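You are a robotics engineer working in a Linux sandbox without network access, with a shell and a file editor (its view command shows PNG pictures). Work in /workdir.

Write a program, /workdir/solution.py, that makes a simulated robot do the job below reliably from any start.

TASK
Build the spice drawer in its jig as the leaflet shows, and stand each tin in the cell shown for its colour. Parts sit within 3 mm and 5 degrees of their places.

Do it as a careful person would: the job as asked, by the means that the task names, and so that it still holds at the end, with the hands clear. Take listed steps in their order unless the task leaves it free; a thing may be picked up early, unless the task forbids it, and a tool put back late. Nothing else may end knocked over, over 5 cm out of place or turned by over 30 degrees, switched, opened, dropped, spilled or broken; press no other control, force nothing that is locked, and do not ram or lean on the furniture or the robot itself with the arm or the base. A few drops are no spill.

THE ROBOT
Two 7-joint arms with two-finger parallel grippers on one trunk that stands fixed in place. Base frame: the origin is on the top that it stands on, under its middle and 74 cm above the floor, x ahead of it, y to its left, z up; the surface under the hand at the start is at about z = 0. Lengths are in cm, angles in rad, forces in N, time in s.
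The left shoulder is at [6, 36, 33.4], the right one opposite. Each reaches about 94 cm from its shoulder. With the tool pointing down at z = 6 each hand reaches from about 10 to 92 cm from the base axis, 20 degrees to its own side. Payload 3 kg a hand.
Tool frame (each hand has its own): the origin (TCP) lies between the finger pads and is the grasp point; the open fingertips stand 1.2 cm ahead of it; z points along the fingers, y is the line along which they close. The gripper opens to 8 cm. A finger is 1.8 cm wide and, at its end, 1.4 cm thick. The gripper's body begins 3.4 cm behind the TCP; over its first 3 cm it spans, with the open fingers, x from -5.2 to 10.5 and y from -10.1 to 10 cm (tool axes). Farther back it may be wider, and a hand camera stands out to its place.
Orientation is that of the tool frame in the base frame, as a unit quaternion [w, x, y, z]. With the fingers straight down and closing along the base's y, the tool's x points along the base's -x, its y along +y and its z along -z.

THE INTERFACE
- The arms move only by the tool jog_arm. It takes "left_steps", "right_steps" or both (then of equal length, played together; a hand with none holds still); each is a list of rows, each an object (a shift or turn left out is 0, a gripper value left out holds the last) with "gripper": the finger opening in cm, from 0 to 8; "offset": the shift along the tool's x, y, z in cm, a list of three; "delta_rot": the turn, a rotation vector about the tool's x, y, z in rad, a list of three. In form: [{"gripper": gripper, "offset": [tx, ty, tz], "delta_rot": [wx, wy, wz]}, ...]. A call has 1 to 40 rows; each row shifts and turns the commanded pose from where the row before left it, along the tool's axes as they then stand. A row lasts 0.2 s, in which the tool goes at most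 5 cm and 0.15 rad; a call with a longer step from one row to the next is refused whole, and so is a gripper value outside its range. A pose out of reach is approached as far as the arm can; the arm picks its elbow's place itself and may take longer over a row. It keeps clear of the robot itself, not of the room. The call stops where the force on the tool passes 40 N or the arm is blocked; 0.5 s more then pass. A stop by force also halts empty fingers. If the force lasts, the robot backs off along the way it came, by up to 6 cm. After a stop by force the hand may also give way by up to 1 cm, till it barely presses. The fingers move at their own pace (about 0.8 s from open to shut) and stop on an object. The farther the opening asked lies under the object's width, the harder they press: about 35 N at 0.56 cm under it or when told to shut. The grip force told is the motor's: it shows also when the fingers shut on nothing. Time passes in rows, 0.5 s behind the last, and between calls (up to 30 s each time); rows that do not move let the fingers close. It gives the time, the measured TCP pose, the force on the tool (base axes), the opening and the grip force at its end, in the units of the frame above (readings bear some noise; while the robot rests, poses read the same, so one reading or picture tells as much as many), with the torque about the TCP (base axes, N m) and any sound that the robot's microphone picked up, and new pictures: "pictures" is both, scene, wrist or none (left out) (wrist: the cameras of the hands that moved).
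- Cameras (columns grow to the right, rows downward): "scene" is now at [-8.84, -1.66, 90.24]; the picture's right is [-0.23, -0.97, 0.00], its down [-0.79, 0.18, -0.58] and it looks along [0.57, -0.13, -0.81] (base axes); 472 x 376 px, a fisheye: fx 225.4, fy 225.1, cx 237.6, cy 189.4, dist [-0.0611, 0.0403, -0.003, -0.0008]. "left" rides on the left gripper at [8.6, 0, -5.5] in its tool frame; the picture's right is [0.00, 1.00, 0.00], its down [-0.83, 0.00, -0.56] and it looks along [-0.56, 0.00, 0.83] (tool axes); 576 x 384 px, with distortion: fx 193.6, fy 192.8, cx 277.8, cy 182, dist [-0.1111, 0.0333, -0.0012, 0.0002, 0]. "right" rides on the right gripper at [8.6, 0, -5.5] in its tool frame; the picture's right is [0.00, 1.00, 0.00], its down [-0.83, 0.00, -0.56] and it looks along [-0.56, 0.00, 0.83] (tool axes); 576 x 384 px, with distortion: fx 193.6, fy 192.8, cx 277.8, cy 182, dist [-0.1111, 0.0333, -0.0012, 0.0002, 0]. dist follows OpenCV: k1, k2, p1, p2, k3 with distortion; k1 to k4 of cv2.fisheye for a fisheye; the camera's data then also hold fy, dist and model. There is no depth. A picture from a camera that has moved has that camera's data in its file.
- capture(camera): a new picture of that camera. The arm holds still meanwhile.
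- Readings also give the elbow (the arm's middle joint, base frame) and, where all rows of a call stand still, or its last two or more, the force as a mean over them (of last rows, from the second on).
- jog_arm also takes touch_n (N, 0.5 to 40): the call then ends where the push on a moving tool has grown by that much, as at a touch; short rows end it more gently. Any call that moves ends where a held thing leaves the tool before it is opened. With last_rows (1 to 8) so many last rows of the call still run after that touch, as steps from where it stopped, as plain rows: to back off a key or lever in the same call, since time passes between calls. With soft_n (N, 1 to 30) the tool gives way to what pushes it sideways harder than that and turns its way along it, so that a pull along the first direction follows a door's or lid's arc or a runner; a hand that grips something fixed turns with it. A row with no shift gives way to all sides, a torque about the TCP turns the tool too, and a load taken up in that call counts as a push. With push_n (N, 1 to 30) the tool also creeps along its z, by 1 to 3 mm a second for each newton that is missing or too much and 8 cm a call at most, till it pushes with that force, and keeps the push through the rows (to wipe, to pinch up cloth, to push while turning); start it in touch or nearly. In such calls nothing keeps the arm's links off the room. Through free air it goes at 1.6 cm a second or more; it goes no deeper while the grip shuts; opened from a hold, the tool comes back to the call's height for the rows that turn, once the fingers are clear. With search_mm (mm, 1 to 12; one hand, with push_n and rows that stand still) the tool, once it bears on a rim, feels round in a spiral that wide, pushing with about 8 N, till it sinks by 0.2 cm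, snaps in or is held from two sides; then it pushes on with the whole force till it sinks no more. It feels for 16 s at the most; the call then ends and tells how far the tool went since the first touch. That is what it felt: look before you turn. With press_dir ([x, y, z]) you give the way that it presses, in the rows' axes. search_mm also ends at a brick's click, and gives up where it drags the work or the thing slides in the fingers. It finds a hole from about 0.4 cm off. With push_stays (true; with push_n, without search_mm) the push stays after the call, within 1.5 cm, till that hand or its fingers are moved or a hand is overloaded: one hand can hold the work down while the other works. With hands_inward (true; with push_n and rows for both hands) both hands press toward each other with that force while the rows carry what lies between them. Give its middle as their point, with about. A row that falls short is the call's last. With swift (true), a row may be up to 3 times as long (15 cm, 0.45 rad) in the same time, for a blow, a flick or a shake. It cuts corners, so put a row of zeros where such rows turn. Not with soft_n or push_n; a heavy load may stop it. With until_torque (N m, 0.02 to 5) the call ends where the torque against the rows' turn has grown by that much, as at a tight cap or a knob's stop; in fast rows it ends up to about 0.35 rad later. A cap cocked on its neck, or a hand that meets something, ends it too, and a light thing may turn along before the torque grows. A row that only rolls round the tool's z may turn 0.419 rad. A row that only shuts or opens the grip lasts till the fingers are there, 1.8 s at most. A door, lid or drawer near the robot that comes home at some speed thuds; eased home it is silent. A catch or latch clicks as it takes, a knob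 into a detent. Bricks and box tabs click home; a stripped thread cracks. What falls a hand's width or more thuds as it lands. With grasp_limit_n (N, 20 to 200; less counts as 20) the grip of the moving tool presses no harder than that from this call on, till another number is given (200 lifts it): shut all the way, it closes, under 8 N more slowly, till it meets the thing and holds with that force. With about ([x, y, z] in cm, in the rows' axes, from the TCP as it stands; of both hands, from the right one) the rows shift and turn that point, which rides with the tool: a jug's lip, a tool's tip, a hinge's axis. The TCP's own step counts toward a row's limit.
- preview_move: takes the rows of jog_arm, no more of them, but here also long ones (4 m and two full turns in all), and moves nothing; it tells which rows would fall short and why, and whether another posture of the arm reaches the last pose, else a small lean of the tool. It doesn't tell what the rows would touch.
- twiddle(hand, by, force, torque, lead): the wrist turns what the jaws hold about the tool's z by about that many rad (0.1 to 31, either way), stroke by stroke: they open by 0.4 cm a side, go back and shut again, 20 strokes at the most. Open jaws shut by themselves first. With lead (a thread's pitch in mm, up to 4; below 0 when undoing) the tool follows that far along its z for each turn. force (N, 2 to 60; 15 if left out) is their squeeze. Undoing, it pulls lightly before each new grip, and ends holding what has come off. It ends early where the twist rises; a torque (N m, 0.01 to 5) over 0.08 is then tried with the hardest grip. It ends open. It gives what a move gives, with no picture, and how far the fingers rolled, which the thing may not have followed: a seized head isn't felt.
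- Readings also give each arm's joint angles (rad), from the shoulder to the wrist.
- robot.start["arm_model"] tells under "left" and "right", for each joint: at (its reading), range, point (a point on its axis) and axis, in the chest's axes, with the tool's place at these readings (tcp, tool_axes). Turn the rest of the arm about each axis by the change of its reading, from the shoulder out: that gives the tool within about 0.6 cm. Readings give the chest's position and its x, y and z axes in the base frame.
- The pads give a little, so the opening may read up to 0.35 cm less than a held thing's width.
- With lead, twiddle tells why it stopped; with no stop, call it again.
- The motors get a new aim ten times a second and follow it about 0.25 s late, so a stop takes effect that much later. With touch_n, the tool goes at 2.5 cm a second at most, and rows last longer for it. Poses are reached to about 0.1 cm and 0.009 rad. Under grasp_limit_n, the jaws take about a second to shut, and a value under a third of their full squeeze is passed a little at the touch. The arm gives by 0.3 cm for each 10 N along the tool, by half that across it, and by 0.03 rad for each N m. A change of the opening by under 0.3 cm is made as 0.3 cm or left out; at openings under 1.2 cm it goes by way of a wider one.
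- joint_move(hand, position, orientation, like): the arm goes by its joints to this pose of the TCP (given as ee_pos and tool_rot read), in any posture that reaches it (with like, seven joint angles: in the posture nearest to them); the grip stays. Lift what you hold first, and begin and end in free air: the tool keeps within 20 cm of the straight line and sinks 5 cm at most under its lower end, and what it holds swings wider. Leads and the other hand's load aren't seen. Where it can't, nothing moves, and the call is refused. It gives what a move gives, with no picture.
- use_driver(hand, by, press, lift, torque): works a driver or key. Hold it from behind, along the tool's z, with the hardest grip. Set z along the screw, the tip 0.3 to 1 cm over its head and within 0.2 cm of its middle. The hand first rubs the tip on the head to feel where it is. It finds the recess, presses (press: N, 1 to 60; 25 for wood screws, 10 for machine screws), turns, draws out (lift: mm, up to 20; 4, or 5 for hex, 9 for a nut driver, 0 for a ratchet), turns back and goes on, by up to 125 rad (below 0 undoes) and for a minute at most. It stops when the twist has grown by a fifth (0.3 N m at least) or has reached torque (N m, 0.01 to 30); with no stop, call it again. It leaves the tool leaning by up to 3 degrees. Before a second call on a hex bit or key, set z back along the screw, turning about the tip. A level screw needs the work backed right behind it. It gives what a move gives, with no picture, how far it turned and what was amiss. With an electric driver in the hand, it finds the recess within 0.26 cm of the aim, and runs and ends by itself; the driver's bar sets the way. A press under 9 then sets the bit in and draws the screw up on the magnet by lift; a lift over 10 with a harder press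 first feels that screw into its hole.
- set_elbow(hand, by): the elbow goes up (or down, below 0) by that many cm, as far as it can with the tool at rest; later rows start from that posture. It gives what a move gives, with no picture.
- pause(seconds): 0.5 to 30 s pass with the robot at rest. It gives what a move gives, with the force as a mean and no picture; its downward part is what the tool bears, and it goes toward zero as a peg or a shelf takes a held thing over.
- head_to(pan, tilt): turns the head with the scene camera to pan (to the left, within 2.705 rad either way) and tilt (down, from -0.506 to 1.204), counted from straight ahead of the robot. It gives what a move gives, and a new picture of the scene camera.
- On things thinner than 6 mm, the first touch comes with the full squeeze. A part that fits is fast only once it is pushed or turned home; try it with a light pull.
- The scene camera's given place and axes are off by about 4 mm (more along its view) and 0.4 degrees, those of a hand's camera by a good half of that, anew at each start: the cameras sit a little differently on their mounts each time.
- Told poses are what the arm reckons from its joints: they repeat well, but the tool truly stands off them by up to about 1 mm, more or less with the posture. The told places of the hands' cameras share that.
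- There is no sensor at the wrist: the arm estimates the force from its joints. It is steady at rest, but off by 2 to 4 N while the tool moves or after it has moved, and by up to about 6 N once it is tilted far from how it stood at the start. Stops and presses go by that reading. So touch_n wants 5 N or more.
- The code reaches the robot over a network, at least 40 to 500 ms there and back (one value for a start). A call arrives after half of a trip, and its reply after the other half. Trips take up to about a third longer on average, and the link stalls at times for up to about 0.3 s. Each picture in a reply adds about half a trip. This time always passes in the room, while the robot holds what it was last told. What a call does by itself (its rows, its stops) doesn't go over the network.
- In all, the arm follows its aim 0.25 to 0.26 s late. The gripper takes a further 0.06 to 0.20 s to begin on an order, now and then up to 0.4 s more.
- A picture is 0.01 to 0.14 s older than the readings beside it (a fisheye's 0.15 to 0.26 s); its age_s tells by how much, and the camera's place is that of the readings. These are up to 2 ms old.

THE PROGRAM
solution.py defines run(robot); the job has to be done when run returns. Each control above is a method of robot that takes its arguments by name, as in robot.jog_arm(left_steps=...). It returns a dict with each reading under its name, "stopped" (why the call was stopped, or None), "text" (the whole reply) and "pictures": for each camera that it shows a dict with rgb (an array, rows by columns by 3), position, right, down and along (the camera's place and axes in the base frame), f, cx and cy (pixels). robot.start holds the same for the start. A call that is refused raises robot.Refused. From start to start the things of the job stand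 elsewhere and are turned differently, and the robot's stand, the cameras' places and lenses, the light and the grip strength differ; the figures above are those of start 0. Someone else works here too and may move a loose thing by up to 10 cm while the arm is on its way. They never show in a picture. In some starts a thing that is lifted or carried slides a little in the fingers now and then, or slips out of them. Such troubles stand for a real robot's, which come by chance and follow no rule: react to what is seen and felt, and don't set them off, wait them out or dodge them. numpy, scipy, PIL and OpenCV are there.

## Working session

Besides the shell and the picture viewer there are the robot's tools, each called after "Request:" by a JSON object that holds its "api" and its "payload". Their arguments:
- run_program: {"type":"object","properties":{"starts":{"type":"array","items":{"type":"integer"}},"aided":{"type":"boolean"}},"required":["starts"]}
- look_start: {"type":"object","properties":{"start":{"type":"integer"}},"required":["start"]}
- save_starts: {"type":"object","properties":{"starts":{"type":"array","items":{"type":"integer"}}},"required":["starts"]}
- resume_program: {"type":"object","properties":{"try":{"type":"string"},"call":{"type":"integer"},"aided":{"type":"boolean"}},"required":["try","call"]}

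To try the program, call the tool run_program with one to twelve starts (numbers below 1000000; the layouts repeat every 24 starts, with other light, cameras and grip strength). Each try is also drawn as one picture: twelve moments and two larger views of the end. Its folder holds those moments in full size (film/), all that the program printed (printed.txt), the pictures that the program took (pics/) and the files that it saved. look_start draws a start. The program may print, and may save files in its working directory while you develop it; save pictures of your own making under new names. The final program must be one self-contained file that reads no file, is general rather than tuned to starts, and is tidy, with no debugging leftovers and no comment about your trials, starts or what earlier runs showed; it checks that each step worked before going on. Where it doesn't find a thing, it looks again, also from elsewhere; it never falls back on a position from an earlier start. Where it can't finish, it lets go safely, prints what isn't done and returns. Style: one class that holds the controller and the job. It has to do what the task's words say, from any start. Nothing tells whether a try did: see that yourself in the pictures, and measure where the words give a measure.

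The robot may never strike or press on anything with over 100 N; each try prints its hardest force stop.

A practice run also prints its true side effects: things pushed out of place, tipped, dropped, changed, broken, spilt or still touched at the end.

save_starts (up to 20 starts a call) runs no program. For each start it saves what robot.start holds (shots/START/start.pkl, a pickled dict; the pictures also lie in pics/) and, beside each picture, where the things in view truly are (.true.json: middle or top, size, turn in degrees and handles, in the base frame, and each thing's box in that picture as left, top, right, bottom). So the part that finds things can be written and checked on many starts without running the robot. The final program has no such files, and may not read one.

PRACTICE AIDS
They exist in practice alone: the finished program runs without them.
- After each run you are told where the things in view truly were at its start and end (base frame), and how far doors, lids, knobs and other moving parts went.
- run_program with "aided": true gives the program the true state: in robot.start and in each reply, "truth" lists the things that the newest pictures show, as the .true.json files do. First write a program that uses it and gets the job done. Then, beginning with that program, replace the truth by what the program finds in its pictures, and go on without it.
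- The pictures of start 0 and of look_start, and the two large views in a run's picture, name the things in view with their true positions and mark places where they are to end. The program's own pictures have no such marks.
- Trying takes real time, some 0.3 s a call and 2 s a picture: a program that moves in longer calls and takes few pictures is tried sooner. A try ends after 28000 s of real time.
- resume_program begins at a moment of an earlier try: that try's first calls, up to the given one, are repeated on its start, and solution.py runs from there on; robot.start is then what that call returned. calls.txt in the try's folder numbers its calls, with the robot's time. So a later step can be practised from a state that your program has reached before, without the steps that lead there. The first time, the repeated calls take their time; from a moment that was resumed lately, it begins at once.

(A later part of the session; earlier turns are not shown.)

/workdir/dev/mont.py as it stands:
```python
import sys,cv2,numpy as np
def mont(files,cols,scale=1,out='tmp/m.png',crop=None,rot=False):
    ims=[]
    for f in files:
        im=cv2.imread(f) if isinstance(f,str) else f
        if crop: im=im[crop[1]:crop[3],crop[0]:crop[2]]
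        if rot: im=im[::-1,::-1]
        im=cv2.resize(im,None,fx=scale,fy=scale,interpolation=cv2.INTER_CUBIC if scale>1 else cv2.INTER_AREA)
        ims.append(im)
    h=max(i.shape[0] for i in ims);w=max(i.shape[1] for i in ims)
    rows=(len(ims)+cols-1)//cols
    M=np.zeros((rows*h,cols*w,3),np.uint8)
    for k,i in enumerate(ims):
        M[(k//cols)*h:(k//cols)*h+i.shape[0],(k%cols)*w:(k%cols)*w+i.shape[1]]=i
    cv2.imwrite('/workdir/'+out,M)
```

```bash
cd /workdir && grep -n "short divider 1" runs/068_start164/trace.txt | head -2; awk '/== short divider 1/{f=1} f' runs/068_start164/trace.txt | cut -c1-210 | head -120
```

```text
81:#298 == short divider 1 racked [46.06 47.04  0.76] [-0.03  0.02 -0.01  0.38  0.    0.15] share 0.80 
85:  #310 ENTER short divider 1 6.0 [-0.1  0. ] True [0.1, 1.8, 3.1]
#298 == short divider 1 racked [46.06 47.04  0.76] [-0.03  0.02 -0.01  0.38  0.    0.15] share 0.80 
  #302 held 1 [ 0.04 -0.01  0.  ] mnt [ 0.04 -0.   -0.  ] jig [ 0.06 -0.02  0.01  0.32 -0.24  0.22] sh 0.00 tcp [48.16 47.    3.73]
  #306 held 1 [ 0.02 -0.05 -0.01] mnt [ 0.04 -0.   -0.01] jig [ 0.05  0.02  0.01  0.14  0.04 -0.11] sh 0.91 tcp [42.85 -1.99 10.25] miss [-0.05  0.07  6.47 -0.42 -0.1   0.83]
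  #308 held 2 [ 0.02 -0.1  -0.03] mnt [ 0.05  0.   -0.01] jig [ 0.02  0.    0.02  0.16  0.09 -0.06] sh 0.90 tcp [42.81 -2.13  9.37] miss [-0.09 -0.04  5.52 -0.02 -0.51  0.14]
  #310 ENTER short divider 1 6.0 [-0.1  0. ] True [0.1, 1.8, 3.1]
  #312 held 1 [ 0.03 -0.09 -0.02] mnt [ 0.06 -0.   -0.01] jig [ 0.04  0.01  0.04  0.16  0.08 -0.08] sh 0.89 tcp [42.83 -2.11  6.  ] miss [-0.08 -0.02  2.17 -0.09 -0.46  0.43]
  #314 held 2 [ 0.03 -0.15 -0.04] mnt [ 0.06  0.   -0.01] jig [ 0.05  0.02  0.04  0.15  0.11 -0.04] sh 0.89 tcp [42.92 -2.09  5.97] miss [-0.01  0.03  2.06  0.77 -0.19  0.25]
  #316 ENTER short divider 1 2.6 [0 0] True [0.8, 2.2, 3.4]
  #317 INSERT short divider 1 (0, 0) True
  #322 STOP stopped in row 9 (left hand): the force on the tool changed by as much as was asked; the commanded pose now li [42.96, -2.19, 5.71] [-0.1, 0.6, 4.4]
  #323 seated short divider 1  t 556.0
#328 == short divider 2 racked [46.05 50.78  0.68] [ 0.01  0.01 -0.   -0.05  0.    0.06] share 0.74 
  #332 held 1 [ 0.01 -0.01 -0.  ] mnt [ 0.06 -0.   -0.  ] jig [ 0.05  0.02  0.04  0.15  0.11 -0.04] sh 0.00 tcp [48.12 50.77  3.64]
  #336 held 1 [ 0.01 -0.   -0.  ] mnt [ 0.06 -0.01  0.  ] jig [ 0.09  0.04  0.02  0.14  0.13 -0.06] sh 0.90 tcp [42.89  3.88 10.24] miss [-0.05 -0.03  6.52 -0.3  -0.54  0.48]
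  #338 held 2 [ 0.01 -0.   -0.01] mnt [ 0.06 -0.01 -0.  ] jig [0.08 0.01 0.01 0.11 0.14 0.04] sh 0.91 tcp [42.9   3.91  9.32] miss [-0.05  0.    5.58 -0.31 -0.56 -0.54]
  #340 ENTER short divider 2 6.0 [-0.1  0. ] True [1.3, 1.3, 2.1]
  #342 held 1 [ 0.01 -0.02 -0.01] mnt [ 0.07 -0.01  0.  ] jig [ 0.1  -0.    0.03  0.19  0.08  0.02] sh 0.88 tcp [42.83  3.94  5.87] miss [-0.12  0.07  2.08 -0.4  -0.47 -0.75]
  #344 held 2 [ 0.01 -0.03 -0.02] mnt [ 0.07 -0.01 -0.  ] jig [0.1  0.02 0.02 0.14 0.14 0.04] sh 0.90 tcp [42.96  3.88  5.95] miss [ 0.01  0.    2.16  0.43 -0.13  0.22]
  #346 ENTER short divider 2 2.6 [0 0] True [0.6, 1.7, 2.2]
  #347 INSERT short divider 2 (0, 0) True
  #352 STOP stopped in row 8 (left hand): the force on the tool changed by as much as was asked; the commanded pose now li [43.03, 3.87, 5.7] [0.3, -0.2, 2.9]
  #353 seated short divider 2  t 606.4
#357 == short divider 3 racked [29.07 47.08  0.68] [-0.03 -0.01 -0.    0.04  0.   -0.06] share 0.89 
#367 == short divider 3 racked [33.14 47.06  0.68] [ 0.08 -0.08  0.   -0.34 -0.    0.21] share 0.85 
  #371 held 1 [0.04 0.   0.01] mnt [ 0.05 -0.   -0.  ] jig [0.1  0.02 0.02 0.14 0.14 0.04] sh 0.00 tcp [35.27 47.03  3.65]
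     #375 slip True [-0.15  0.    0.01] tcp [42.97  9.85 10.08] 
  #375 held 1 [ 0.06 -0.01  0.01] mnt [ 0.07 -0.01 -0.01] jig [ 0.07  0.01  0.01  0.03  0.07 -0.08] sh 0.91 tcp [42.97  9.85 10.08] miss [-0.   -0.04  6.35  0.11  0.48  0.03]
     #377 slip True [-0.05  0.    0.02] tcp [42.85  9.87  9.38] 
  #377 held 2 [ 0.06 -0.03  0.01] mnt [ 0.08 -0.01 -0.01] jig [ 0.07  0.02 -0.01  0.    0.08 -0.04] sh 0.90 tcp [42.85  9.87  9.38] miss [-0.09 -0.02  5.63  0.57 -0.3  -0.1 ]
  #378 STOP stopped in row 9 (left hand): the force on the tool changed by as much as was asked; the commanded pose now li [42.76, 9.89, 8.82] [2.3, 1.6, 3.0]
  #378 ENTER short divider 3 6.0 [-0.1  0. ] False [2.3, 1.6, 3.0]
  #378 INSERT short divider 3 (0, 0) False
#381 TROUBLE the short divider 3 does not go into its slots merit 0.31
  #385 STOP stopped in row 33 (left hand): the force on the tool changed by as much as was asked; the commanded pose now l [35.14, 46.98, 4.49] [-0.9, 1.7, 4.9]
  #388 STOP stopped in row 11 (left hand): the force on the tool changed by as much as was asked; the commanded pose now l [35.16, 47.13, 4.47] [0.7, 1.2, 2.3]
  #391 STOP stopped in row 12 (left hand): the force on the tool changed by as much as was asked; the commanded pose now l [35.27, 46.96, 4.47] [0.8, 1.8, 2.2]
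  #394 STOP stopped in row 5 (left hand): the force on the tool changed by as much as was asked; the commanded pose now li [35.23, 47.37, 5.65] [-0.4, 1.4, 0.5]
  #397 STOP stopped in row 11 (left hand): the force on the tool changed by as much as was asked; the commanded pose now l [35.18, 46.7, 5.64] [1.5, 0.2, 4.3]
  #400 STOP stopped in row 12 (left hand): the force on the tool changed by as much as was asked; the commanded pose now l [35.2, 47.15, 5.48] [1.2, -0.4, 4.6]
#400 TROUBLE the short divider 3 does not go into its lane merit 0.31
  #405 STOP stopped in row 35 (left hand): the force on the tool changed by as much as was asked; the commanded pose now l [35.18, 46.98, 4.4] [-0.3, -0.5, 5.5]
  #408 STOP stopped in row 11 (left hand): the force on the tool changed by as much as was asked; the commanded pose now l [35.19, 47.15, 4.39] [0.8, 2.1, 3.4]
  #411 STOP stopped in row 11 (left hand): the force on the tool changed by as much as was asked; the commanded pose now l [35.21, 46.96, 4.41] [0.7, 0.7, 5.8]
  #414 STOP stopped in row 5 (left hand): the force on the tool changed by as much as was asked; the commanded pose now li [35.26, 47.33, 5.59] [2.8, 1.4, 3.0]
  #417 STOP stopped in row 12 (left hand): the force on the tool changed by as much as was asked; the commanded pose now l [35.18, 46.69, 5.56] [0.0, 1.8, 1.3]
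  #420 STOP stopped in row 18 (left hand): the force on the tool changed by as much as was asked; the commanded pose now l [35.18, 47.16, 4.35] [-0.4, -1.0, 5.1]
  #422 PUT BACK [33.13 46.94  0.59] 
  #427 STOP stopped in row 9 (left hand): the force on the tool changed by as much as was asked; the commanded pose now li [47.91, 6.87, 7.22] [0.9, -2.0, 2.3]
  #428 seated back  t 746.6
  #433 STOP stopped in row 9 (left hand): the force on the tool changed by as much as was asked; the commanded pose now li [41.54, 6.93, 5.6] [1.3, 2.0, 4.0]
  #434 seated rear long divider  t 755.5
  #439 STOP stopped in row 9 (left hand): the force on the tool changed by as much as was asked; the commanded pose now li [35.58, 6.89, 5.6] [1.3, 0.7, 4.4]
  #440 seated front long divider  t 764.5
#444 == short divider 3 racked [32.92 47.16  0.59] [-0.01 -0.03 -0.    0.39 -0.   -0.16] share 0.85 
  #447 STOP stopped in row 1 (left hand): the force on the tool passed its limit at 40 N (the readings are from after the  [35.14, 47.13, 3.68] [2.3, 1.3, 3.7]
  #448 held 1 [ 0.04 -0.02  0.01] mnt [ 0.1  -0.   -0.01] jig [ 0.07  0.02 -0.01  0.    0.08 -0.04] sh 0.00 tcp [35.14 47.13  3.68]
  #452 held 1 [-0. -0. -0.] mnt [ 0.05  0.   -0.01] jig [ 0.06 -0.02 -0.04  0.03  0.05  0.08] sh 0.89 tcp [43.03  9.92 10.29] miss [-0.13  0.01  6.43 -0.1   0.36  0.17]
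  #454 held 2 [-0.   -0.02 -0.  ] mnt [ 0.04  0.   -0.01] jig [ 0.08 -0.02 -0.03  0.01  0.07  0.06] sh 0.89 tcp [43.04  9.89  9.46] miss [-0.11  0.01  5.58 -0.11  0.27  0.36]
     #456 slip False [-0.35  0.5   0.2 ] tcp [43.02  9.89  8.11] !!
  #456 ENTER short divider 3 6.0 [-0.1  0. ] False [2.2, -0.6, 2.6]
  #456 INSERT short divider 3 (0, 0) False
#459 TROUBLE the short divider 3 does not go into its slots merit 0.31
  #467 PUT BACK [34.87 46.9   0.58] 
  #472 STOP stopped in row 9 (left hand): the force on the tool changed by as much as was asked; the commanded pose now li [47.9, 6.86, 7.2] [0.6, 0.7, 3.5]
  #473 seated back  t 828.4
  #478 STOP stopped in row 9 (left hand): the force on the tool changed by as much as was asked; the commanded pose now li [41.57, 6.84, 5.59] [2.4, 0.2, 5.1]
  #479 seated rear long divider  t 837.2
  #484 STOP stopped in row 8 (left hand): the force on the tool changed by as much as was asked; the commanded pose now li [35.56, 6.85, 5.62] [-0.3, 0.7, 3.3]
  #485 seated front long divider  t 845.8
#489 == short divider 3 racked [34.93 47.08  0.57] [ 0.01 -0.02 -0.    0.22 -0.   -0.14] share 0.89 
  #493 held 1 [-0.01 -0.05 -0.01] mnt [ 0.06  0.01 -0.01] jig [ 0.08 -0.02 -0.03  0.01  0.07  0.06] sh 0.00 tcp [37.13 47.1   3.56]
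  #497 held 1 [ 0.    0.03 -0.  ] mnt [ 0.05  0.   -0.01] jig [ 0.04  0.03 -0.05 -0.01  0.13  0.17] sh 0.92 tcp [43.04  9.89 10.23] miss [-0.03 -0.05  6.54 -0.06 -0.4  -0.61]
     #499 slip True [0.   0.   0.02] tcp [43.07  9.97  9.19] 
  #499 held 2 [ 0.01  0.04 -0.  ] mnt [ 0.05  0.   -0.01] jig [ 0.07  0.03 -0.06 -0.06  0.17  0.15] sh 0.92 tcp [43.07  9.97  9.19] miss [-0.03  0.    5.54 -0.31  0.26  0.38]
  #501 ENTER short divider 3 6.0 [-0.02  0.  ] True [0.4, 0.4, 3.5]
  #503 held 1 [ 0.   -0.01 -0.01] mnt [ 0.06  0.   -0.01] jig [ 0.07  0.02 -0.04  0.08  0.14  0.21] sh 0.92 tcp [43.04  9.99  5.8 ] miss [-0.05 -0.    2.07 -0.4   0.33  0.19]
  #505 held 2 [ 0.   -0.01 -0.02] mnt [ 0.06  0.   -0.02] jig [ 0.09  0.03 -0.04  0.08  0.12  0.21] sh 0.92 tcp [43.19  9.94  5.89] miss [ 0.1   0.    2.18  0.35 -0.07  0.26]
  #506 STOP stopped in row 9 (left hand): the force on the tool changed by as much as was asked; the commanded pose now li [43.29, 9.98, 5.5] [1.9, 0.9, 3.3]
  #506 ENTER short divider 3 2.6 [0.08 0.  ] False [1.9, 0.9, 3.3]
  #506 INSERT short divider 3 (0.08, 0) False
#509 TROUBLE the short divider 3 does not go into its slots merit 0.31
  #514 STOP stopped in row 38 (left hand): the force on the tool changed by as much as was asked; the commanded pose now l [37.16, 47.11, 3.56] [0.6, -1.0, 2.6]
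  #516 PUT BACK [34.95 46.96  0.59] 
  #521 STOP stopped in row 9 (left hand): the force on the tool changed by as much as was asked; the commanded pose now li [47.94, 7.03, 7.2] [1.8, 0.3, 3.3]
  #522 seated back  t 916.2
  #527 STOP stopped in row 9 (left hand): the force on the tool changed by as much as was asked; the commanded pose now li [41.57, 6.94, 5.61] [-1.7, 0.1, 4.4]
  #528 seated rear long divider  t 925.1
  #533 STOP stopped in row 9 (left hand): the force on the tool changed by as much as was asked; the commanded pose now li [35.6, 6.96, 5.59] [0.4, 0.7, 5.3]
  #534 seated front long divider  t 934.0
#538 == short divider 3 racked [34.53 47.11  0.58] [-0.03  0.   -0.   -0.12 -0.   -0.19] share 0.85 
  #542 held 1 [-0.   -0.07 -0.01] mnt [ 0.03  0.01 -0.01] jig [ 0.09  0.03 -0.04  0.08  0.12  0.21] sh 0.00 tcp [36.67 47.01  3.63]
  #546 held 1 [-0.    0.03  0.  ] mnt [ 0.06 -0.01 -0.  ] jig [ 0.08  0.06 -0.01 -0.04  0.05 -0.02] sh 0.90 tcp [42.84  9.89 10.14] miss [-0.29 -0.06  6.42 -0.04  0.63  0.33]
  #548 held 2 [-0.    0.04 -0.  ] mnt [ 0.06 -0.01 -0.  ] jig [ 0.1   0.05 -0.01 -0.1   0.05 -0.01] sh 0.91 tcp [43.01 10.    9.36] miss [-0.09  0.05  5.63  0.36 -0.17  0.26]
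  #550 held 3 [-0.    0.06 -0.  ] mnt [ 0.05 -0.01  0.  ] jig [ 0.1   0.04 -0.01 -0.1   0.05  0.03] sh 0.91 tcp [42.87  9.97  9.22] miss [-0.22  0.03  5.53  0.    0.49  0.13]
  #552 ENTER short divider 3 6.0 [-0.18  0.  ] True [1.0, 0.2, 4.1]
  #554 held 1 [-0.03  0.01 -0.01] mnt [ 0.06 -0.01  0.  ] jig [0.11 0.03 0.01 0.04 0.01 0.01] sh 0.91 tcp [42.9   9.93  5.92] miss [-0.25 -0.01  2.15 -0.1   0.54  0.01]
  #556 held 2 [-0.03  0.01 -0.01] mnt [ 0.06 -0.01  0.  ] jig [0.11 0.02 0.01 0.02 0.02 0.03] sh 0.91 tcp [43.03  9.91  5.88] miss [-0.09 -0.    2.11  0.34 -0.32 -0.04]
  #557 STOP stopped in row 9 (left hand): the force on the tool changed by as much as was asked; the commanded pose now li [43.16, 9.93, 5.56] [0.8, 0.6, 1.5]
  #557 ENTER short divider 3 2.6 [-0.08  0.  ] False [0.8, 0.6, 1.5]
  #557 INSERT short divider 3 (-0.08, 0) False
#560 TROUBLE the short divider 3 does not go into its slots merit 0.31
  #565 STOP stopped in row 39 (left hand): the force on the tool changed by as much as was asked; the commanded pose now l [36.65, 47.02, 3.64] [0.9, -0.1, 0.8]
  #567 PUT BACK [34.46 46.94  0.62] 
  #572 STOP stopped in row 9 (left hand): the force on the tool changed by as much as was asked; the commanded pose now li [47.96, 6.96, 7.21] [0.3, 1.7, 4.4]
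  #573 seated back  t 1003.6
  #578 STOP stopped in row 9 (left hand): the force on the tool changed by as much as was asked; the commanded pose now li [41.55, 6.87, 5.63] [1.2, -0.1, 1.9]
  #579 seated rear long divider  t 1012.4
  #584 STOP stopped in row 9 (left hand): the force on the tool changed by as much as was asked; the commanded pose now li [35.62, 7.0, 5.61] [0.8, 0.2, 4.7]
  #585 seated front long divider  t 1021.3
#589 == short divider 3 racked [34.38 47.05  0.62] [ 0.02  0.01 -0.   -0.01 -0.    0.17] share 0.74 
  #593 held 1 [ 0.   -0.04 -0.01] mnt [ 0.06  0.   -0.01] jig [0.11 0.02 0.01 0.02 0.02 0.03] sh 0.00 tcp [36.54 47.06  3.62]
     #597 slip False [-0.1   0.    0.15] tcp [43.12 10.06 10.26] !!
  #597 ENTER short divider 3 6.0 [-0.1   0.08] False [0.7, 0.0, 0.6]
  #597 INSERT short divider 3 (0, 0.08) False
#600 TROUBLE the short divider 3 does not go into its slots merit 0.31
  #605 STOP stopped in row 40 (left hand): the force on the tool changed by as much as was asked; the commanded pose now l [36.47, 47.05, 3.64] [-3.6, 0.9, 17.7]
  #607 PUT BACK [34.31 46.94  0.62] 
  #612 STOP stopped in row 11 (left hand): the force on the tool changed by as much as was asked; the commanded pose now l [47.93, 6.93, 7.21] [0.1, -0.2, 2.6]
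  #613 seated back  t 1075.8
  #618 STOP stopped in row 10 (left hand): the force on the tool changed by as much as was asked; the commanded pose now l [41.58, 6.91, 5.61] [0.3, -1.3, 2.3]
```

```bash
cd /workdir && cat src/c_kit.py; grep -n "tin \|INSPECT" runs/068_start162/trace.txt | cut -c1-170 | tail -32
```

```text
# ---------------------------------------------------------------- the kit
# The jig's frame lies on the table under the middle of the drawer front's inner face, x towards the back.
# A board's frame lies in the middle of its lower edge, x along it.

STRAIGHT_IN = [(0, -0.25, 0), (0, -1.25, 0)]
ONE_END_FIRST = [(-0.25, 0.05, 0.012), (-0.25, -0.35, 0.025), (0.12, -0.35, 0.025), (0.12, -0.75, 0), (0, -1.25, 0)]


def mirrored(*boxes):
    return list(boxes) + [(x0, x1, -y1, -y0, z0, z1) for x0, x1, y0, y1, z0, z1 in boxes]


def notches(places, y0, y1, z0, z1, half=0.35):
    return [(x - half, x + half, y0, y1, z0, z1) for x in places]


def divider_shape(half, slots, chamfered, mouth):
    """A divider whose top is chamfered to that distance on both sides of some places."""
    return make_shape([(-half, half, -0.3, 0.3, 0, 3.6)], slots + notches(chamfered, -0.3, 0.3, 3.45, 3.6, mouth),
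                      vague=notches(np.add.outer(chamfered, (-mouth, mouth)).ravel(), -1, 1, 3.4, 3.5, 0.05))


def side_shape(inner):
    return make_shape([(-9.6, 10.4, -0.6, 0.6, 0, 5.2), (-10.4, -9.6, -0.3, 0.3, 0, 5.2)],
                      notches((-4.3, 1.7, 8), 0, 0.6 * inner, 0, 5.2),
                      vague=[(7.4, 8.6, -1, 1, -1, 6), (-11, -9.61, -1, 1, -1, 6)])


def joined(a, b):
    return Record(lines=np.r_[a.lines, b.lines + a.lines.max() + 1],
                  **{key: np.r_[getattr(a, key), getattr(b, key)] for key in ('blocks', 'points', 'axes')})


def make_board(name, shape, racked, place, yaw=0.0, grip=0.0, entries=((6.0, 0),), way_in=STRAIGHT_IN, drop=0.0,
               twin=None):
    """A board with its places in rack and drawer, and how it is handled.

    grip: where along it the fingers go. entries: the heights of its foot at which it meets slots, each with a shift
    along it that keeps its shoulder free. way_in: its shifts along and down, and its tilts, from just over a slot on.
    drop: how far over the floor the hand must leave it to stay off the drawer's front. twin: an axis about which it
    may be turned round."""
    low, high = shape.blocks[:, :, 0].min(0), shape.blocks[:, :, 1].max(0)
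    middle = pose((0, 0, high[2] / 2))
    twins = [pose()] + ([middle @ pose(turn=np.pi * np.array(twin)) @ inverse(middle)] if twin else [])
    return Record(name=name, shape=shape, half=high[0], thick=high[1] - low[1], height=high[2], twins=twins,
                  racked=pose((*racked, RACK_FLOOR)), seated=pose((*place, FLOOR), (0, 0, yaw)),
                  grip=grip, entries=entries, way_in=way_in, drop=drop, lane=None, marks=None, tries=0, balks=0,
                  tried=[], frame=None, lost=None, steps=0, astray=False, done=False)


def make_boards():
    """The boards in the order of the leaflet."""
    side = dict(grip=-1.0, entries=((FRONT_TOP, 0.25), (3.7, -0.02)))
    across, short = dict(yaw=-np.pi / 2, way_in=ONE_END_FIRST), dict(grip=2.15, entries=((6.0, -0.1), (2.6, 0)))
    return [make_board('left side', LEFT_SIDE, (7.1, 21.5), (9.6, 15.3), **side),
            make_board('right side', RIGHT_SIDE, (7.1, 25.2), (9.6, -15.3), **side),
            make_board('back', BACK, (7.5, 28.9), (17.6, 0), twin=(0, 1, 0), **across),
            make_board('rear long divider', LONG, (7.5, 32.6), (11.3, 0), twin=(0, 0, 1), **across),
            make_board('front long divider', LONG, (7.5, 36.3), (5.3, 0), twin=(0, 0, 1), drop=1.3, **across)] + [
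        make_board(f'short divider {k + 1}', SHORT, racked, (10.65, 6 * k - 9), **short)
        for k, racked in enumerate([(15.9, 40), (15.9, 43.7), (-1, 40), (-1, 43.7)])]


FLOOR, RACK_FLOOR, FRONT_TOP = 0.8, 0.6, 8.2
SLOTS = (-9, -3, 3, 9)
DRAWER = joined(make_shape([(0, 18.25, -15.9, 15.9, 0, FLOOR), (-1.6, 0, -17.5, 17.5, 0, FRONT_TOP)],
                           mirrored((-0.83, 0, 14.95, 15.65, FLOOR, FRONT_TOP))),
                make_shape([(-2.07, -1.6, -17.5, 17.5, 0, FRONT_TOP)]))
RACK = make_shape([(-8.4, 23.2, y, y + 0.8, 0, 1.8) for k, half in enumerate([0.7] * 3 + [0.4] * 4)
                   for y in 21.5 + 3.7 * k + np.array([half, -half - 0.8])] + [(-8.4, 23.2, 20, 44.9, 0, RACK_FLOOR)],
                  vague=[(-9, 24, 19, 46, -1, 1.7)], spacing=0.7)
FITTINGS = make_shape([(-5.5, -2.07, -2, 2, 2, 6)] + mirrored((18.1, 21.5, 13.6, 17.2, 0, 3.6)), spacing=50)
FRONT = make_shape([(-1.62, 0.02, -17.52, 17.52, FLOOR, FRONT_TOP + 0.02)], spacing=50)
FULL_DRAWER = make_shape([(-2, 18, -16, 16, 0, 7.8)], spacing=50)
MAST = [(-4.5, 4.5, -2, 2, 0, 7), (-2, 2, -4.5, 4.5, 0, 7), (-3.5, 3.5, -3.5, 3.5, 0, 7), (-7, 7, -3, 3, 7, 10.5)]
TRUNK = make_shape(MAST + [(-5, 2, -2, 2, 10, 22)] + mirrored((-1, 13, 29, 43, 0, 22)), spacing=50)
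LEFT_SIDE, RIGHT_SIDE = side_shape(-1), side_shape(1)
BACK = make_shape([(-14.7, 14.7, -0.6, 0.6, 0, 5.2), (-15.25, 15.25, -0.3, 0.3, 0, 5.2)],
                  notches(SLOTS, -0.6, -0.05, 0, 5.2),
                  vague=[(14.6, 16, -1, 1, -1, 6), (-16, -14.6, -1, 1, -1, 6)])
LONG = divider_shape(15.23, notches(SLOTS, -0.3, 0.3, 1.77, 3.6), SLOTS, 0.5)
SHORT = divider_shape(6.7, notches((-5.35, 0.65), -0.3, 0.3, 0, 1.83), (-6.7, 6.7), 0.15)


def gripper_shape(opening):
    """What of the hand shows in its own camera, a little enlarged, in the tool's frame."""
    half = opening / 2
    return make_shape([(-3.4, 3.4, -10.2, 10.2, -9, -3.3)] + mirrored(
        (-1.1, 1.1, half - 0.02, half + 1.6, -1.2, 1.4), (-1.25, 1.25, half + 0.2, half + 2.3, -2.2, -1.2),
        (-1.25, 1.25, half + 0.2, half + 2.9, -3.3, -2.2)), spacing=50)


def colour_steps(view, points):
    """The colour steps along rows of points in the tool's frame, each scaled to under 1."""
    image = np.log(cv2.GaussianBlur(view.rgb, (0, 0), 0.8) + 12)
    steps = 30 * np.diff(sample(image, project(view, carry(world(view.tool), points))), axis=-2)
    return steps / (np.linalg.norm(steps, axis=-1, keepdims=True) + 1)


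def top_marks(board, view):
    """How the top of a held board shows in the hand's camera, along two rows."""
    ends = carry(relative(board.frame), grid((-board.half - 0.15, board.half + 0.15), [0], [board.height]))
    eye, top = relative(view.camera)[:3, 3], ends[:, 2].mean()
    xs = eye[0] - (top - eye[2]) * np.tan(np.arange(-0.15, 1.27, 0.005))
    xs = xs[(xs > ends[:, 0].min()) & (xs < ends[:, 0].max())]
    points = np.array([grid(xs, [side * board.thick], [top]) for side in (-0.3, 0.3)])
    return Record(points=points, steps=colour_steps(view, points), slid=0.0)


def slip_of(marks, view):
    """How a board has moved in the fingers since its marks were noted: along, down, and in tilt.

    What shows behind a notch changes, so a step may have turned round. A board seldom moves up."""
    slips = grid(span(0.5, 0.05), span(0.7, 0.1) + 0.4, span(0.24, 0.01))
    x, y, z = np.moveaxis(marks.points, -1, 0)
    scores = 0.4 * slips[:, 1].clip(None, 0) - 0.03 * np.log1p(((slips / (0.1, 0.05, 0.02)) ** 2).sum(1))
    for part in np.array_split(np.arange(len(slips)), 20):
        along, down, tilt = slips[part].T[:, :, None, None]
        c, s = np.cos(tilt), np.sin(tilt)
        steps = colour_steps(view, np.stack([along + c * x + s * z, y + 0 * c, down + c * z - s * x], -1))
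        likeness = (steps * marks.steps).sum(-1)
        scores[part] += np.maximum(likeness, -0.3 * likeness).sum((1, 2)) / (marks.steps ** 2).sum()
    return slips[scores.argmax()]
114:  #377 tin right [ 32.7  -39.77   0.02] moved [0.13 0.09] merit 0.57 inJ  
118:  #389 tin right [44.07  6.66  0.78] moved [-0.07 -0.1 ] merit 0.54 inJ [-0.08 -0.13] 
120:  #396 tin right [44.15  6.84  0.79] moved [0.   0.05] merit 0.54 inJ [-0.    0.06] 
121:#402 PLAN tin for cell 4 [ 26.12 -15.57  -0.  ] left [55.38 -1.2   6.6  -0.55 -0.   -0.  ] open 5.6 strain 0.33 1
122:  #403 tin left [ 26.31 -15.43   0.  ] moved [0.19 0.13] merit 0.63 inJ  
126:  #415 tin left [43.95  0.9   0.75] moved [-0.06 -0.16] merit 0.55 inJ [-0.12 -0.2 ] 
128:  #422 tin left [43.97  1.12  0.8 ] moved [-0.1   0.01] merit 0.56 inJ [-0.07 -0.  ] 
129:#425 PLAN tin for cell 5 [14.07 -1.11  0.  ] left [38.   -1.36  6.81  0.66 -0.3  -0.  ] open 5.6 strain 0.06 1
130:  #426 tin left [14.01 -0.95  0.03] moved [-0.06  0.17] merit 0.47 inJ  
134:  #438 tin left [44.   -4.79  0.85] moved [-0.04  0.01] merit 0.50 inJ [-0.06  0.05] 
135:#443 PLAN tin for cell 6 [ 40.   -39.33  -0.  ] right [34.17 -0.1   6.6   0.45  0.    0.  ] open 5.6 strain 0.03 1
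136:  #444 tin right [ 40.1  -39.26   0.02] moved [0.1  0.07] merit 0.64 inJ  
140:  #456 tin right [38.12 19.18  0.72] moved [-0.05  0.01] merit 0.55 inJ [-0.04  0.1 ] 
141:#459 PLAN tin for cell 7 [ 42.25 -15.66  -0.  ] right [41.56  0.51  6.6   0.54 -0.    0.  ] open 5.6 strain 0.00 1
142:  #460 tin right [ 42.32 -15.66   0.04] moved [0.07 0.  ] merit 0.73 inJ  
146:  #472 tin right [38.13 13.06  0.76] moved [-0.03  0.12] merit 0.59 inJ [-0.01  0.23] 
148:  #479 tin right [38.09 12.94  0.73] moved [-0.06  0.11] merit 0.56 inJ [-0.06  0.13] 
149:#482 PLAN tin for cell 8 [ 64.48 -29.39  -0.  ] right [58.86  0.11  6.6   0.59  0.    0.  ] open 5.6 strain 0.00 1
150:  #483 tin right [ 64.68 -29.15   0.  ] moved [0.2  0.23] merit 0.63 inJ  
154:  #495 tin right [38.19  6.76  0.78] moved [ 0.03 -0.03] merit 0.51 inJ [0.02 0.  ] 
155:#498 PLAN tin for cell 9 [ 50.83 -19.43   0.  ] right [47.8   0.35  6.6   0.52 -0.    0.  ] open 5.6 strain 0.00 1
156:  #499 tin right [ 50.97 -19.38   0.01] moved [0.13 0.05] merit 0.72 inJ  
160:  #511 tin right [38.19  0.97  0.66] moved [0.1  0.15] merit 0.54 inJ [0.08 0.15] 
162:  #518 tin right [38.12  0.74  0.75] moved [ 0.   -0.08] merit 0.63 inJ [ 0.01 -0.07] 
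163:#521 PLAN tin for cell 10 [  7.38 -23.57   0.  ] right [12.49  1.46  6.88 -0.06 -0.8  -0.  ] open 5.6 strain 0.60 1
164:  #522 tin right [  7.6  -23.67   0.01] moved [ 0.21 -0.1 ] merit 0.64 inJ  
168:#541 PLAN tin for cell 10 [ 43.76 -35.19  -0.15] right [37.77  0.02  6.45  0.5   0.    0.  ] open 5.6 strain 0.00 1
169:  #542 tin right [ 43.83 -35.25  -0.13] moved [ 0.07 -0.06] merit 0.62 inJ  
173:  #554 tin right [38.08 -5.17  0.72] moved [-0.04 -0.08] merit 0.58 inJ [-0.01 -0.1 ] 
174:#570 INSPECT 1:0.05 1:0.13 1:0.04 1:0.10 1:0.08 0:0.27 1:0.07 1:0.04 1:0.13 1:0.16
175:#573 PLAN tin for cell 6 [38.23 19.23  0.7 ] left [36.35 -0.48  7.3  -0.57  0.    0.  ] open 4.6 strain 0.00 1
176:  #574 tin left [38.01 19.27  0.71] moved [-0.22  0.04] merit 0.53 inJ [-0.04  0.12] 
```

```bash
cd /workdir && awk '/^#589 ==/{f=1} f' runs/068_start164/trace.txt | grep -v "seated\|changed by as much as was asked; the commanded pose now li* \[\(47\|41\|35.[56]\)" | sed 's/(left hand): the force on the tool changed by as much as was asked; the commanded pose now li*//' | cut -c1-190 | tail -n +8; grep -h INSPECT runs/068_start*/trace.txt; grep -n "TIN_RADIUS\b.*=" src/*.py
```

```text
  #607 PUT BACK [34.31 46.94  0.62] 
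#629 == short divider 3 racked [34.5  47.    0.61] [-0.02  0.01 -0.    0.05 -0.    0.15] share 0.70 
  #633 held 1 [ 0.01 -0.04 -0.01] mnt [ 0.05  0.   -0.01] jig [0.11 0.02 0.01 0.02 0.02 0.03] sh 0.00 tcp [36.65 47.03  3.6 ]
  #637 held 1 [ 0.  0. -0.] mnt [ 0.05 -0.   -0.01] jig [ 0.1   0.04 -0.01 -0.02  0.03  0.03] sh 0.93 tcp [42.97  9.99 10.26] miss [-0.07  0.07  6.5   0.21 -0.41  0.33]
     #639 slip False [0.15 0.   0.15] tcp [42.93  9.87  9.3 ] !!
  #639 ENTER short divider 3 6.0 [-0.1  -0.08] False [0.9, -1.7, 3.4]
  #639 INSERT short divider 3 (0, -0.08) False
#642 TROUBLE the short divider 3 does not go into its slots merit 0.31
  #646 STOP stopped in row 38  [36.61, 47.08, 3.58] [2.2, 0.0, 4.3]
  #648 PUT BACK [34.46 46.96  0.58] 
#670 == short divider 3 racked [34.8  47.01  0.58] [-0.17  0.05 -0.   -0.67  0.   -0.06] share 0.79 
  #674 held 1 [-0.   -0.02 -0.  ] mnt [ 0.04  0.   -0.  ] jig [ 0.1   0.04 -0.01 -0.02  0.03  0.03] sh 0.00 tcp [36.91 47.05  3.57]
  #678 held 1 [-0.05  0.02 -0.01] mnt [ 0.05 -0.   -0.  ] jig [ 0.12  0.03 -0.01 -0.03  0.08  0.07] sh 0.90 tcp [42.92  9.92 10.09] miss [-0.18 -0.02  6.36  0.08 -0.18 -0.26]
     #680 slip False [-0.1  0.   0.2] tcp [43.01  9.94  9.26] !!
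  #680 ENTER short divider 3 6.0 [-0.1  0. ] False [1.1, -1.7, 1.4]
  #680 INSERT short divider 3 (0, 0) False
#683 TROUBLE the short divider 3 does not go into its slots merit 0.31
  #687 STOP stopped in row 40  [36.93, 47.0, 3.57] [2.1, -0.5, 3.1]
  #689 PUT BACK [34.78 46.95  0.58] 
#711 == short divider 3 racked [35.13 47.    0.58] [ 0.3   0.05  0.   -0.18 -0.    0.25] share 0.82 
  #715 held 1 [-0.01  0.01  0.  ] mnt [ 0.06 -0.    0.  ] jig [ 0.12  0.03 -0.01 -0.03  0.08  0.07] sh 0.00 tcp [37.31 47.03  3.63]
  #719 held 1 [-0.02  0.03 -0.  ] mnt [ 0.05  0.   -0.01] jig [ 0.09  0.06 -0.03 -0.04  0.13  0.11] sh 0.92 tcp [42.9   9.9  10.19] miss [-0.25 -0.08  6.48  0.02  0.42 -0.25]
  #721 held 2 [-0.02  0.05 -0.01] mnt [ 0.05  0.   -0.01] jig [ 0.08  0.07 -0.05 -0.02  0.13  0.13] sh 0.91 tcp [43.06 10.01  9.25] miss [-0.07  0.06  5.59 -0.07  0.49 -0.24]
  #723 ENTER short divider 3 6.0 [-0.1  0. ] True [1.5, 1.2, 2.1]
  #725 held 1 [ 0.01  0.01 -0.  ] mnt [ 0.06  0.   -0.02] jig [ 0.11  0.12 -0.05  0.06  0.1   0.03] sh 0.91 tcp [43.06  9.99  5.87] miss [-0.04 -0.01  2.15 -0.09  0.53  0.05]
  #726 STOP stopped in row 9  [43.21, 9.95, 5.51] [0.0, -0.4, 1.2]
  #726 ENTER short divider 3 2.6 [0 0] False [0.0, -0.4, 1.2]
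  #726 INSERT short divider 3 (0, 0) False
#729 TROUBLE the short divider 3 does not go into its slots merit 0.31
  #734 STOP stopped in row 39  [37.35, 47.0, 3.64] [0.7, -0.3, 4.3]
  #736 PUT BACK [35.2  47.04  0.57] 
#758 == short divider 3 racked [35.11 46.96  0.57] [ 0.01 -0.02 -0.   -0.84 -0.    0.18] share 0.85 
  #762 held 1 [-0.02 -0.07 -0.02] mnt [ 0.05  0.01 -0.01] jig [ 0.11  0.12 -0.05  0.06  0.1   0.03] sh 0.00 tcp [37.23 47.    3.56]
     #766 slip False [0.15 0.   0.19] tcp [43.01  9.92 10.05] !!
  #766 ENTER short divider 3 6.0 [-0.02  0.  ] False [-0.1, 0.8, 3.6]
  #766 INSERT short divider 3 (0.08, 0) False
#769 TROUBLE the short divider 3 does not go into its slots merit 0.31
  #774 STOP stopped in row 39  [37.28, 47.09, 3.56] [1.4, -0.7, 3.7]
  #776 PUT BACK [35.14 47.04  0.57] 
  #793 STOP stopped in row 9  [35.7, 7.12, 5.61] [-0.5, -0.7, 3.5]
#798 == short divider 3 racked [34.92 47.04  0.57] [ 0.08 -0.04  0.    0.36 -0.   -0.09] share 0.73 
  #802 held 1 [ 0.03 -0.02 -0.  ] mnt [ 0.05 -0.   -0.  ] jig [ 0.11  0.12 -0.05  0.06  0.1   0.03] sh 0.00 tcp [37.08 47.07  3.5 ]
     #806 slip False [-0.35  0.    0.21] tcp [42.85 10.02 10.15] !!
  #806 ENTER short divider 3 6.0 [-0.18  0.  ] False [0.9, -0.6, 4.2]
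  #806 INSERT short divider 3 (-0.08, 0) False
#809 TROUBLE the short divider 3 does not go into its slots merit 0.31
  #810 STOP stopped in row 32  [42.89, 9.95, 5.4] [0.4, -0.4, 3.3]
Not done: short divider 3, short divider 4, tin for cell 1, tin for cell 2, tin for cell 3, tin for cell 4, tin for cell 5, tin for cell 6, tin for cell 7, tin for cell 8, tin for cell 9, ti
#566 INSPECT 1:0.07 1:0.14 1:0.09 1:0.18 1:0.18 1:0.12 1:0.13 1:0.14 1:0.12 1:0.09
#828 INSPECT 1:0.12 1:0.05 1:0.08 1:0.05 1:0.07 1:0.16 1:0.01 1:0.10 1:0.05 1:0.05
#582 INSPECT 1:0.19 1:0.19 1:0.03 1:0.06 1:0.08 1:0.09 1:0.08 1:0.19 1:0.04 1:0.08
#558 INSPECT 1:0.21 1:0.09 0:0.24 1:0.11 1:0.09 1:0.19 1:0.17 1:0.13 1:0.11 1:0.14
#560 INSPECT 1:0.09 1:0.04 1:0.03 1:0.05 0:0.24 1:0.08 1:0.11 1:0.08 1:0.04 0:0.22
#559 INSPECT 1:0.11 1:0.16 1:0.19 1:0.06 1:0.18 1:0.09 1:0.05 1:0.10 1:0.07 1:0.13
#539 INSPECT 0:0.26 1:0.18 1:0.12 1:0.08 1:0.08 1:0.19 1:0.17 1:0.01 1:0.05 1:0.07
#606 INSPECT 1:0.05 1:0.14 1:0.09 1:0.10 1:0.10 1:0.10 1:0.15 1:0.09 1:0.03 1:0.13
#702 INSPECT 1:0.11 1:0.17 1:0.12 1:0.01 1:0.22 1:0.04 1:0.11 1:0.13 1:0.15 1:0.21
#570 INSPECT 1:0.05 1:0.13 1:0.04 1:0.10 1:0.08 0:0.27 1:0.07 1:0.04 1:0.13 1:0.16
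#570 INSPECT 1:0.03 1:0.10 1:0.09 1:0.09 0:0.23 1:0.03 1:0.03 1:0.20 1:0.03 1:0.13
src/d_tins.py:4:TIN_TOP, TIN_RADIUS, CAP_RADIUS = 6.9, 2.3, 1.9
src/f_grips.py:16:    return Record(local=local @ back, rest=downward((0, 0, TIN_RADIUS), 0, pitch) @ back, width=width, stands=False,
```

Request:
{"api": "run_program", "payload": {"starts": [164], "aided": true}}

```text
start 164: the program ran to its end; ended at 1142 s after 715 calls; force stops 0; side effects: none; picture: runs/069_start164/film.png
truly, at the start (base frame, cm): drawer side middle [37.1, 28.5, 3.2], turned 0.0 degrees; drawer side middle [37.1, 32.2, 3.2], turned 0.0 degrees; drawer back middle [37.5, 35.9, 3.2], turned 0.0 degrees; long divider middle [37.5, 39.6, 2.4], turned 0.0 degrees; long divider middle [37.5, 43.3, 2.4], turned 0.0 degrees; short divider middle [29.0, 47.0, 2.4], turned 0.0 degrees; short divider middle [29.0, 50.7, 2.4], turned 0.0 degrees; short divider middle [45.9, 47.0, 2.4], turned 0.0 degrees; short divider middle [45.9, 50.7, 2.4], turned 0.0 degrees; paprika tin middle [9.6, -17.4, 3.5], turned 109.0 degrees; sage tin middle [37.0, -27.9, 3.5], turned -96.0 degrees; turmeric tin middle [27.3, -18.9, 3.5], turned -109.0 degrees; pepper tin middle [35.0, -16.2, 3.5], turned 92.0 degrees; mace tin middle [50.9, -25.0, 3.5], turned 64.0 degrees; juniper tin middle [42.7, -17.3, 3.5], turned 132.0 degrees; salt tin middle [17.6, -23.9, 3.5], turned -104.0 degrees
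truly, at the end (base frame, cm): drawer side middle [39.6, 22.3, 3.4], turned 0.0 degrees; drawer side middle [39.7, -8.3, 3.4], turned 0.0 degrees; drawer back middle [47.7, 7.0, 3.4], turned -90.0 degrees; long divider middle [41.3, 7.0, 2.6], turned -90.0 degrees; long divider middle [35.3, 7.0, 2.6], turned -90.0 degrees; short divider middle [40.8, 10.0, 2.6], turned 0.0 degrees; short divider middle [40.7, 15.9, 2.6], turned 0.0 degrees; short divider middle [40.8, -2.0, 2.6], turned 0.0 degrees; short divider middle [40.8, 4.0, 2.6], turned 0.0 degrees; paprika tin middle [44.4, 19.1, 4.3], turned 149.0 degrees; sage tin middle [44.2, 13.1, 4.3], turned -67.0 degrees; turmeric tin middle [44.3, 7.1, 4.3], turned -172.0 degrees; pepper tin middle [44.2, 1.1, 4.3], turned 112.0 degrees; mace tin middle [44.4, -5.0, 4.3], turned 95.0 degrees; juniper tin middle [38.3, 19.1, 4.3], turned 162.0 degrees; salt tin middle [38.4, 13.0, 4.3], turned 176.0 degrees
END|9|10|cpu 115||#63 left side has slipped out of the|#202 rear long does not go into its s|#263 front long does not go into its
```

```bash
cd /workdir && cat dev/sl.py | head -60; echo ------; cat dev/sl2.py | head -60; echo -----; cat dev/snap.py; echo ----; cat dev/sh.py; echo ---; cat dev/res.py
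```

```text
exec(open('/workdir/dev/ft.py').read())
def dec(v):
    import copy; w=copy.copy(v); w.rgb=cv2.imdecode(v.rgb,1).astype(np.float32); return w
SL = grid(span(0.5, 0.05), span(0.7, 0.1) + 0.4, span(0.24, 0.01))
def tables(points, v0, v):
    ref=colour_steps(v0,points); x, y, z = np.moveaxis(points, -1, 0); out=[]
    for part in np.array_split(np.arange(len(SL)), 20):
        along, down, tilt = SL[part].T[:, :, None, None]
        c, s = np.cos(tilt), np.sin(tilt)
        steps = colour_steps(v, np.stack([along + c * x + s * z, y + 0 * c, down + c * z - s * x], -1))
        d=(steps * ref).sum(-1); m=np.linalg.norm(steps,axis=-1)*np.linalg.norm(ref,axis=-1)
        out.append(np.c_[d.clip(0).sum((1,2)),(-d).clip(0).sum((1,2)),m.sum((1,2))]/(ref**2).sum())
    return np.concatenate(out).astype(np.float32)
if __name__=='__main__':
  for f in [f for f in sorted(glob.glob('/workdir/tmp/sl/0*.pkl')) if not os.path.exists(f.replace('/sl/0','/sl/T0'))][int(sys.argv[1])::2]:
    R=[]
    for n,first,points,v,r,truth in pickle.load(open(f,'rb')):
        R.append((n,first[0],first[2],first[3],r,tables(points,dec(first[1]),dec(v))))
    pickle.dump(R,open(f.replace('/sl/0','/sl/T0'),'wb'))
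------
__name__='lib'
exec(open('/workdir/dev/sl.py').read())
D=[(os.path.basename(f)[1:-4],*r) for f in sorted(glob.glob('/workdir/tmp/sl/T*.pkl')) for r in pickle.load(open(f,'rb'))]
prior=-0.03 * np.log1p(((SL / (0.1, 0.05, 0.02)) ** 2).sum(1))
prior=prior+0.4*SL[:,1].clip(None,0)
def level(s,half): return bool(abs(s[0]) < 0.22 and -0.25 < s[1] < 0.65 and abs(s[2]) < (0.035 if half > 10 else 0.135))
V={'old':(1,0,0),'n.25':(1,.25,0),'n.35':(1,.35,0),'n.45':(1,.45,0)}
print(len(D))
for run_,n,n0,name,half,r,tab in D:
    E={k:SL[(tab@w+prior).argmax()] for k,w in V.items()}; L=[level(e,half) for e in E.values()]
    if not all(L): print(run_,n0,n,name[:9],*['%s%s'%('' if l else '!',np.round(e,2).tolist()) for e,l in zip(E.values(),L)])
for k,w in V.items():
    E=np.array([SL[(d[-1]@w+prior).argmax()] for d in D]); print(k,'nonzero',(np.abs(E)>(.06,.06,.015)).any(1).sum(),'up',(E[:,1]<-.05).sum())
-----
"""snap.py RUN CALL... : replay with the run's own solution.py; pickle the job's state as it is when these calls are about to be made"""
import sys, pickle, copy, cv2, contextlib, io
run_, stops = sys.argv[1], [int(a) for a in sys.argv[2:]]
G = {'__name__': 'sol'}; exec(compile(open(f'/workdir/runs/{run_}/solution.py').read(), 'solution.py', 'exec'), G)
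class Done(BaseException): pass
class Tape:
    class Refused(Exception): pass
    def __init__(s): s.start, s.log = pickle.load(open(f'/workdir/runs/{run_}/log.pkl', 'rb')); s.k = 0
    def __getattr__(s, name):
        def call(**kw):
            if s.k + 1 in stops:
                state = {k: v for k, v in vars(G['JOB']).items() if k != 'robot' and not callable(v)}
                pickle.dump(state, open(f'/workdir/tmp/st_{run_}_{s.k + 1}.pkl', 'wb')); print('saved', s.k + 1, file=sys.stderr)
            if s.k + 1 >= max(stops): raise Done()
            n, _, r = s.log[s.k]
            if n != name: print('DIVERGED at', s.k + 1, n, name, file=sys.stderr); raise Done()
            s.k += 1
            if isinstance(r, str): raise s.Refused(r)
            for p in r.get('pictures', {}).values():
                if p['rgb'].ndim < 3: p['rgb'] = cv2.imdecode(p['rgb'], 1)
            return r
        return call
with contextlib.redirect_stdout(io.StringIO()):
    try: G['run'](G['Spy'](Tape()))
    except Done: pass
----
"""python dev/sh.py RUN scale cols call call ... : montage of raw pictures by call number"""
import sys,pickle,cv2,numpy as np; sys.path.insert(0,'/workdir/dev')
from mont import mont
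st,log=pickle.load(open(f'/workdir/runs/{sys.argv[1]}/log.pkl','rb')); ims=[]
for k in sys.argv[4:]:
    for cam,p in log[int(k)-1][2]['pictures'].items():
        im=cv2.imdecode(p['rgb'],1)[...,::-1]
        im=np.ascontiguousarray(im if cam=='scene' else im[::-1,::-1])
        cv2.putText(im,k,(5,20),0,.6,(0,255,255),2); ims.append(im)
mont(ims,int(sys.argv[3]),float(sys.argv[2]))
---
def restore(job):
    import glob
    for f in glob.glob('/workdir/tmp/res/*.pkl'):
        st = pickle.load(open(f, 'rb')); st = st[0] if isinstance(st, tuple) else st
        if all(np.allclose(st['now'][h + '_ee_pos'], job.now[h + '_ee_pos'], atol=0.06) for h in ('left', 'right')) and abs(st['now']['time_s'] - job.now['time_s']) < 40:
            now = job.now; vars(job).update(st); job.now = now; print('restored', f); break
    else: raise ValueError('no state')
    for t in job.tins:
        vars(t).setdefault("ousted", [])
        t.shape = TIN
        if t.frame: t.frame.shape = TIN
    for b, n in zip(job.boards, make_boards()):
        b.shape = n.shape
        if b.frame: b.frame.shape = n.shape
        if b.lane is None: b.lane = world(job.jig) @ b.racked
    for t in job.tins + job.boards: t.steps = 0
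    for h in job.hands: h.stuck = False
def script(job):
    restore(job)
    things = job.boards + job.tins
    todo = [t for t in things if not t.frame or job.holder(t)] or [t for t in things if not t.done][:1]
    while thing := next(iter([t for t in things if job.holder(t) or not t.frame] + [t for t in todo if not t.done]), None):
        thing.steps += 1
        if thing.steps > 14: TROUBLES.append('GIVEUP'); break
        job.attempt(job.loosen_up)
        job.attempt(job.locate if not thing.frame else job.move_tin if thing.shape is TIN else job.mount_board, thing)
make_hand = lambda *a: None
```

```bash
cd /workdir && sed -n 758,770p runs/068_start164/calls.txt | cut -c1-200; cat > solution.py <<'E'
import pickle
def run(robot):
    r = robot.capture(camera='left')
    pickle.dump((robot.start, r), open('one.pkl', 'wb'))
    for t in r.get('truth', []):
        if 'short' in t['name']: print(t['name'], t['centre'], t['yaw'], t['tilt'], t['foot_top_z'])
    print(r['left_ee_pos'], r['left_width'])
E
```

```text
758 1324.8 s capture
759 1326.5 s jog_arm
760 1328.0 s jog_arm
761 1329.2 s jog_arm
762 1329.3 s capture
763 1331.1 s jog_arm
764 1331.2 s preview_move
765 1335.2 s jog_arm
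766 1335.2 s capture
767 1336.5 s capture
768 1342.7 s jog_arm
769 1344.5 s jog_arm
770 1345.2 s jog_arm
```

Request:
{"api": "resume_program", "payload": {"try": "068_start164", "call": 765, "aided": true}}

```text
start 164: the program crashed; ended at 1335 s after 1 calls; force stops 1, the hardest at 40 N; side effects: drawer short is still touched; picture: runs/070_start164/film.png
truly, at the start (base frame, cm): drawer side middle [37.1, 28.5, 3.2], turned 0.0 degrees; drawer side middle [37.1, 32.2, 3.2], turned 0.0 degrees; drawer back middle [37.5, 35.9, 3.2], turned 0.0 degrees; long divider middle [37.5, 39.6, 2.4], turned 0.0 degrees; long divider middle [37.5, 43.3, 2.4], turned 0.0 degrees; short divider middle [29.0, 47.0, 2.4], turned 0.0 degrees; short divider middle [29.0, 50.7, 2.4], turned 0.0 degrees; short divider middle [45.9, 47.0, 2.4], turned 0.0 degrees; short divider middle [45.9, 50.7, 2.4], turned 0.0 degrees; paprika tin middle [9.6, -17.4, 3.5], turned 109.0 degrees; sage tin middle [37.0, -27.9, 3.5], turned -96.0 degrees; turmeric tin middle [27.3, -18.9, 3.5], turned -109.0 degrees; pepper tin middle [35.0, -16.2, 3.5], turned 92.0 degrees; mace tin middle [50.9, -25.0, 3.5], turned 64.0 degrees; juniper tin middle [42.7, -17.3, 3.5], turned 132.0 degrees; salt tin middle [17.6, -23.9, 3.5], turned -104.0 degrees
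truly, at the end (base frame, cm): drawer side middle [39.7, 22.3, 3.4], turned 0.0 degrees; drawer side middle [39.7, -8.4, 3.4], turned 0.0 degrees; drawer back middle [47.7, 6.9, 3.4], turned -90.0 degrees; long divider middle [41.4, 7.0, 2.6], turned -90.0 degrees; long divider middle [35.4, 7.1, 2.6], turned -90.0 degrees; short divider middle [38.5, 9.9, 8.9], turned -1.0 degrees; short divider middle [40.8, -2.0, 2.6], turned -1.0 degrees; short divider middle [40.8, 4.0, 2.6], turned -1.0 degrees; paprika tin middle [9.6, -17.4, 3.5], turned 109.0 degrees; sage tin middle [37.0, -27.9, 3.5], turned -96.0 degrees; turmeric tin middle [27.3, -18.9, 3.5], turned -109.0 degrees; pepper tin middle [35.0, -16.2, 3.5], turned 92.0 degrees; mace tin middle [50.9, -25.0, 3.5], turned 64.0 degrees; juniper tin middle [42.7, -17.3, 3.5], turned 132.0 degrees; salt tin middle [17.6, -23.9, 3.5], turned -104.0 degrees; cloves tin middle [38.1, -40.3, 3.5], turned -134.0 degrees
short divider [38.5, 9.9, 8.9] -1.0 0 [7.1, 10.8]
short divider [29.0, 50.7, 2.4] 0.0 0 [0.6, 4.2]
short divider [40.8, -2.0, 2.6] -1.0 1 [0.8, 4.4]
short divider [40.8, 4.0, 2.6] -1.0 1 [0.8, 4.4]
Traceback (most recent call last):
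  File "solution.py", line 7, in run
    print(r['left_ee_pos'], r['left_width'])
          ~^^^^^^^^^^^^^^^
KeyError: 'left_ee_pos'
```

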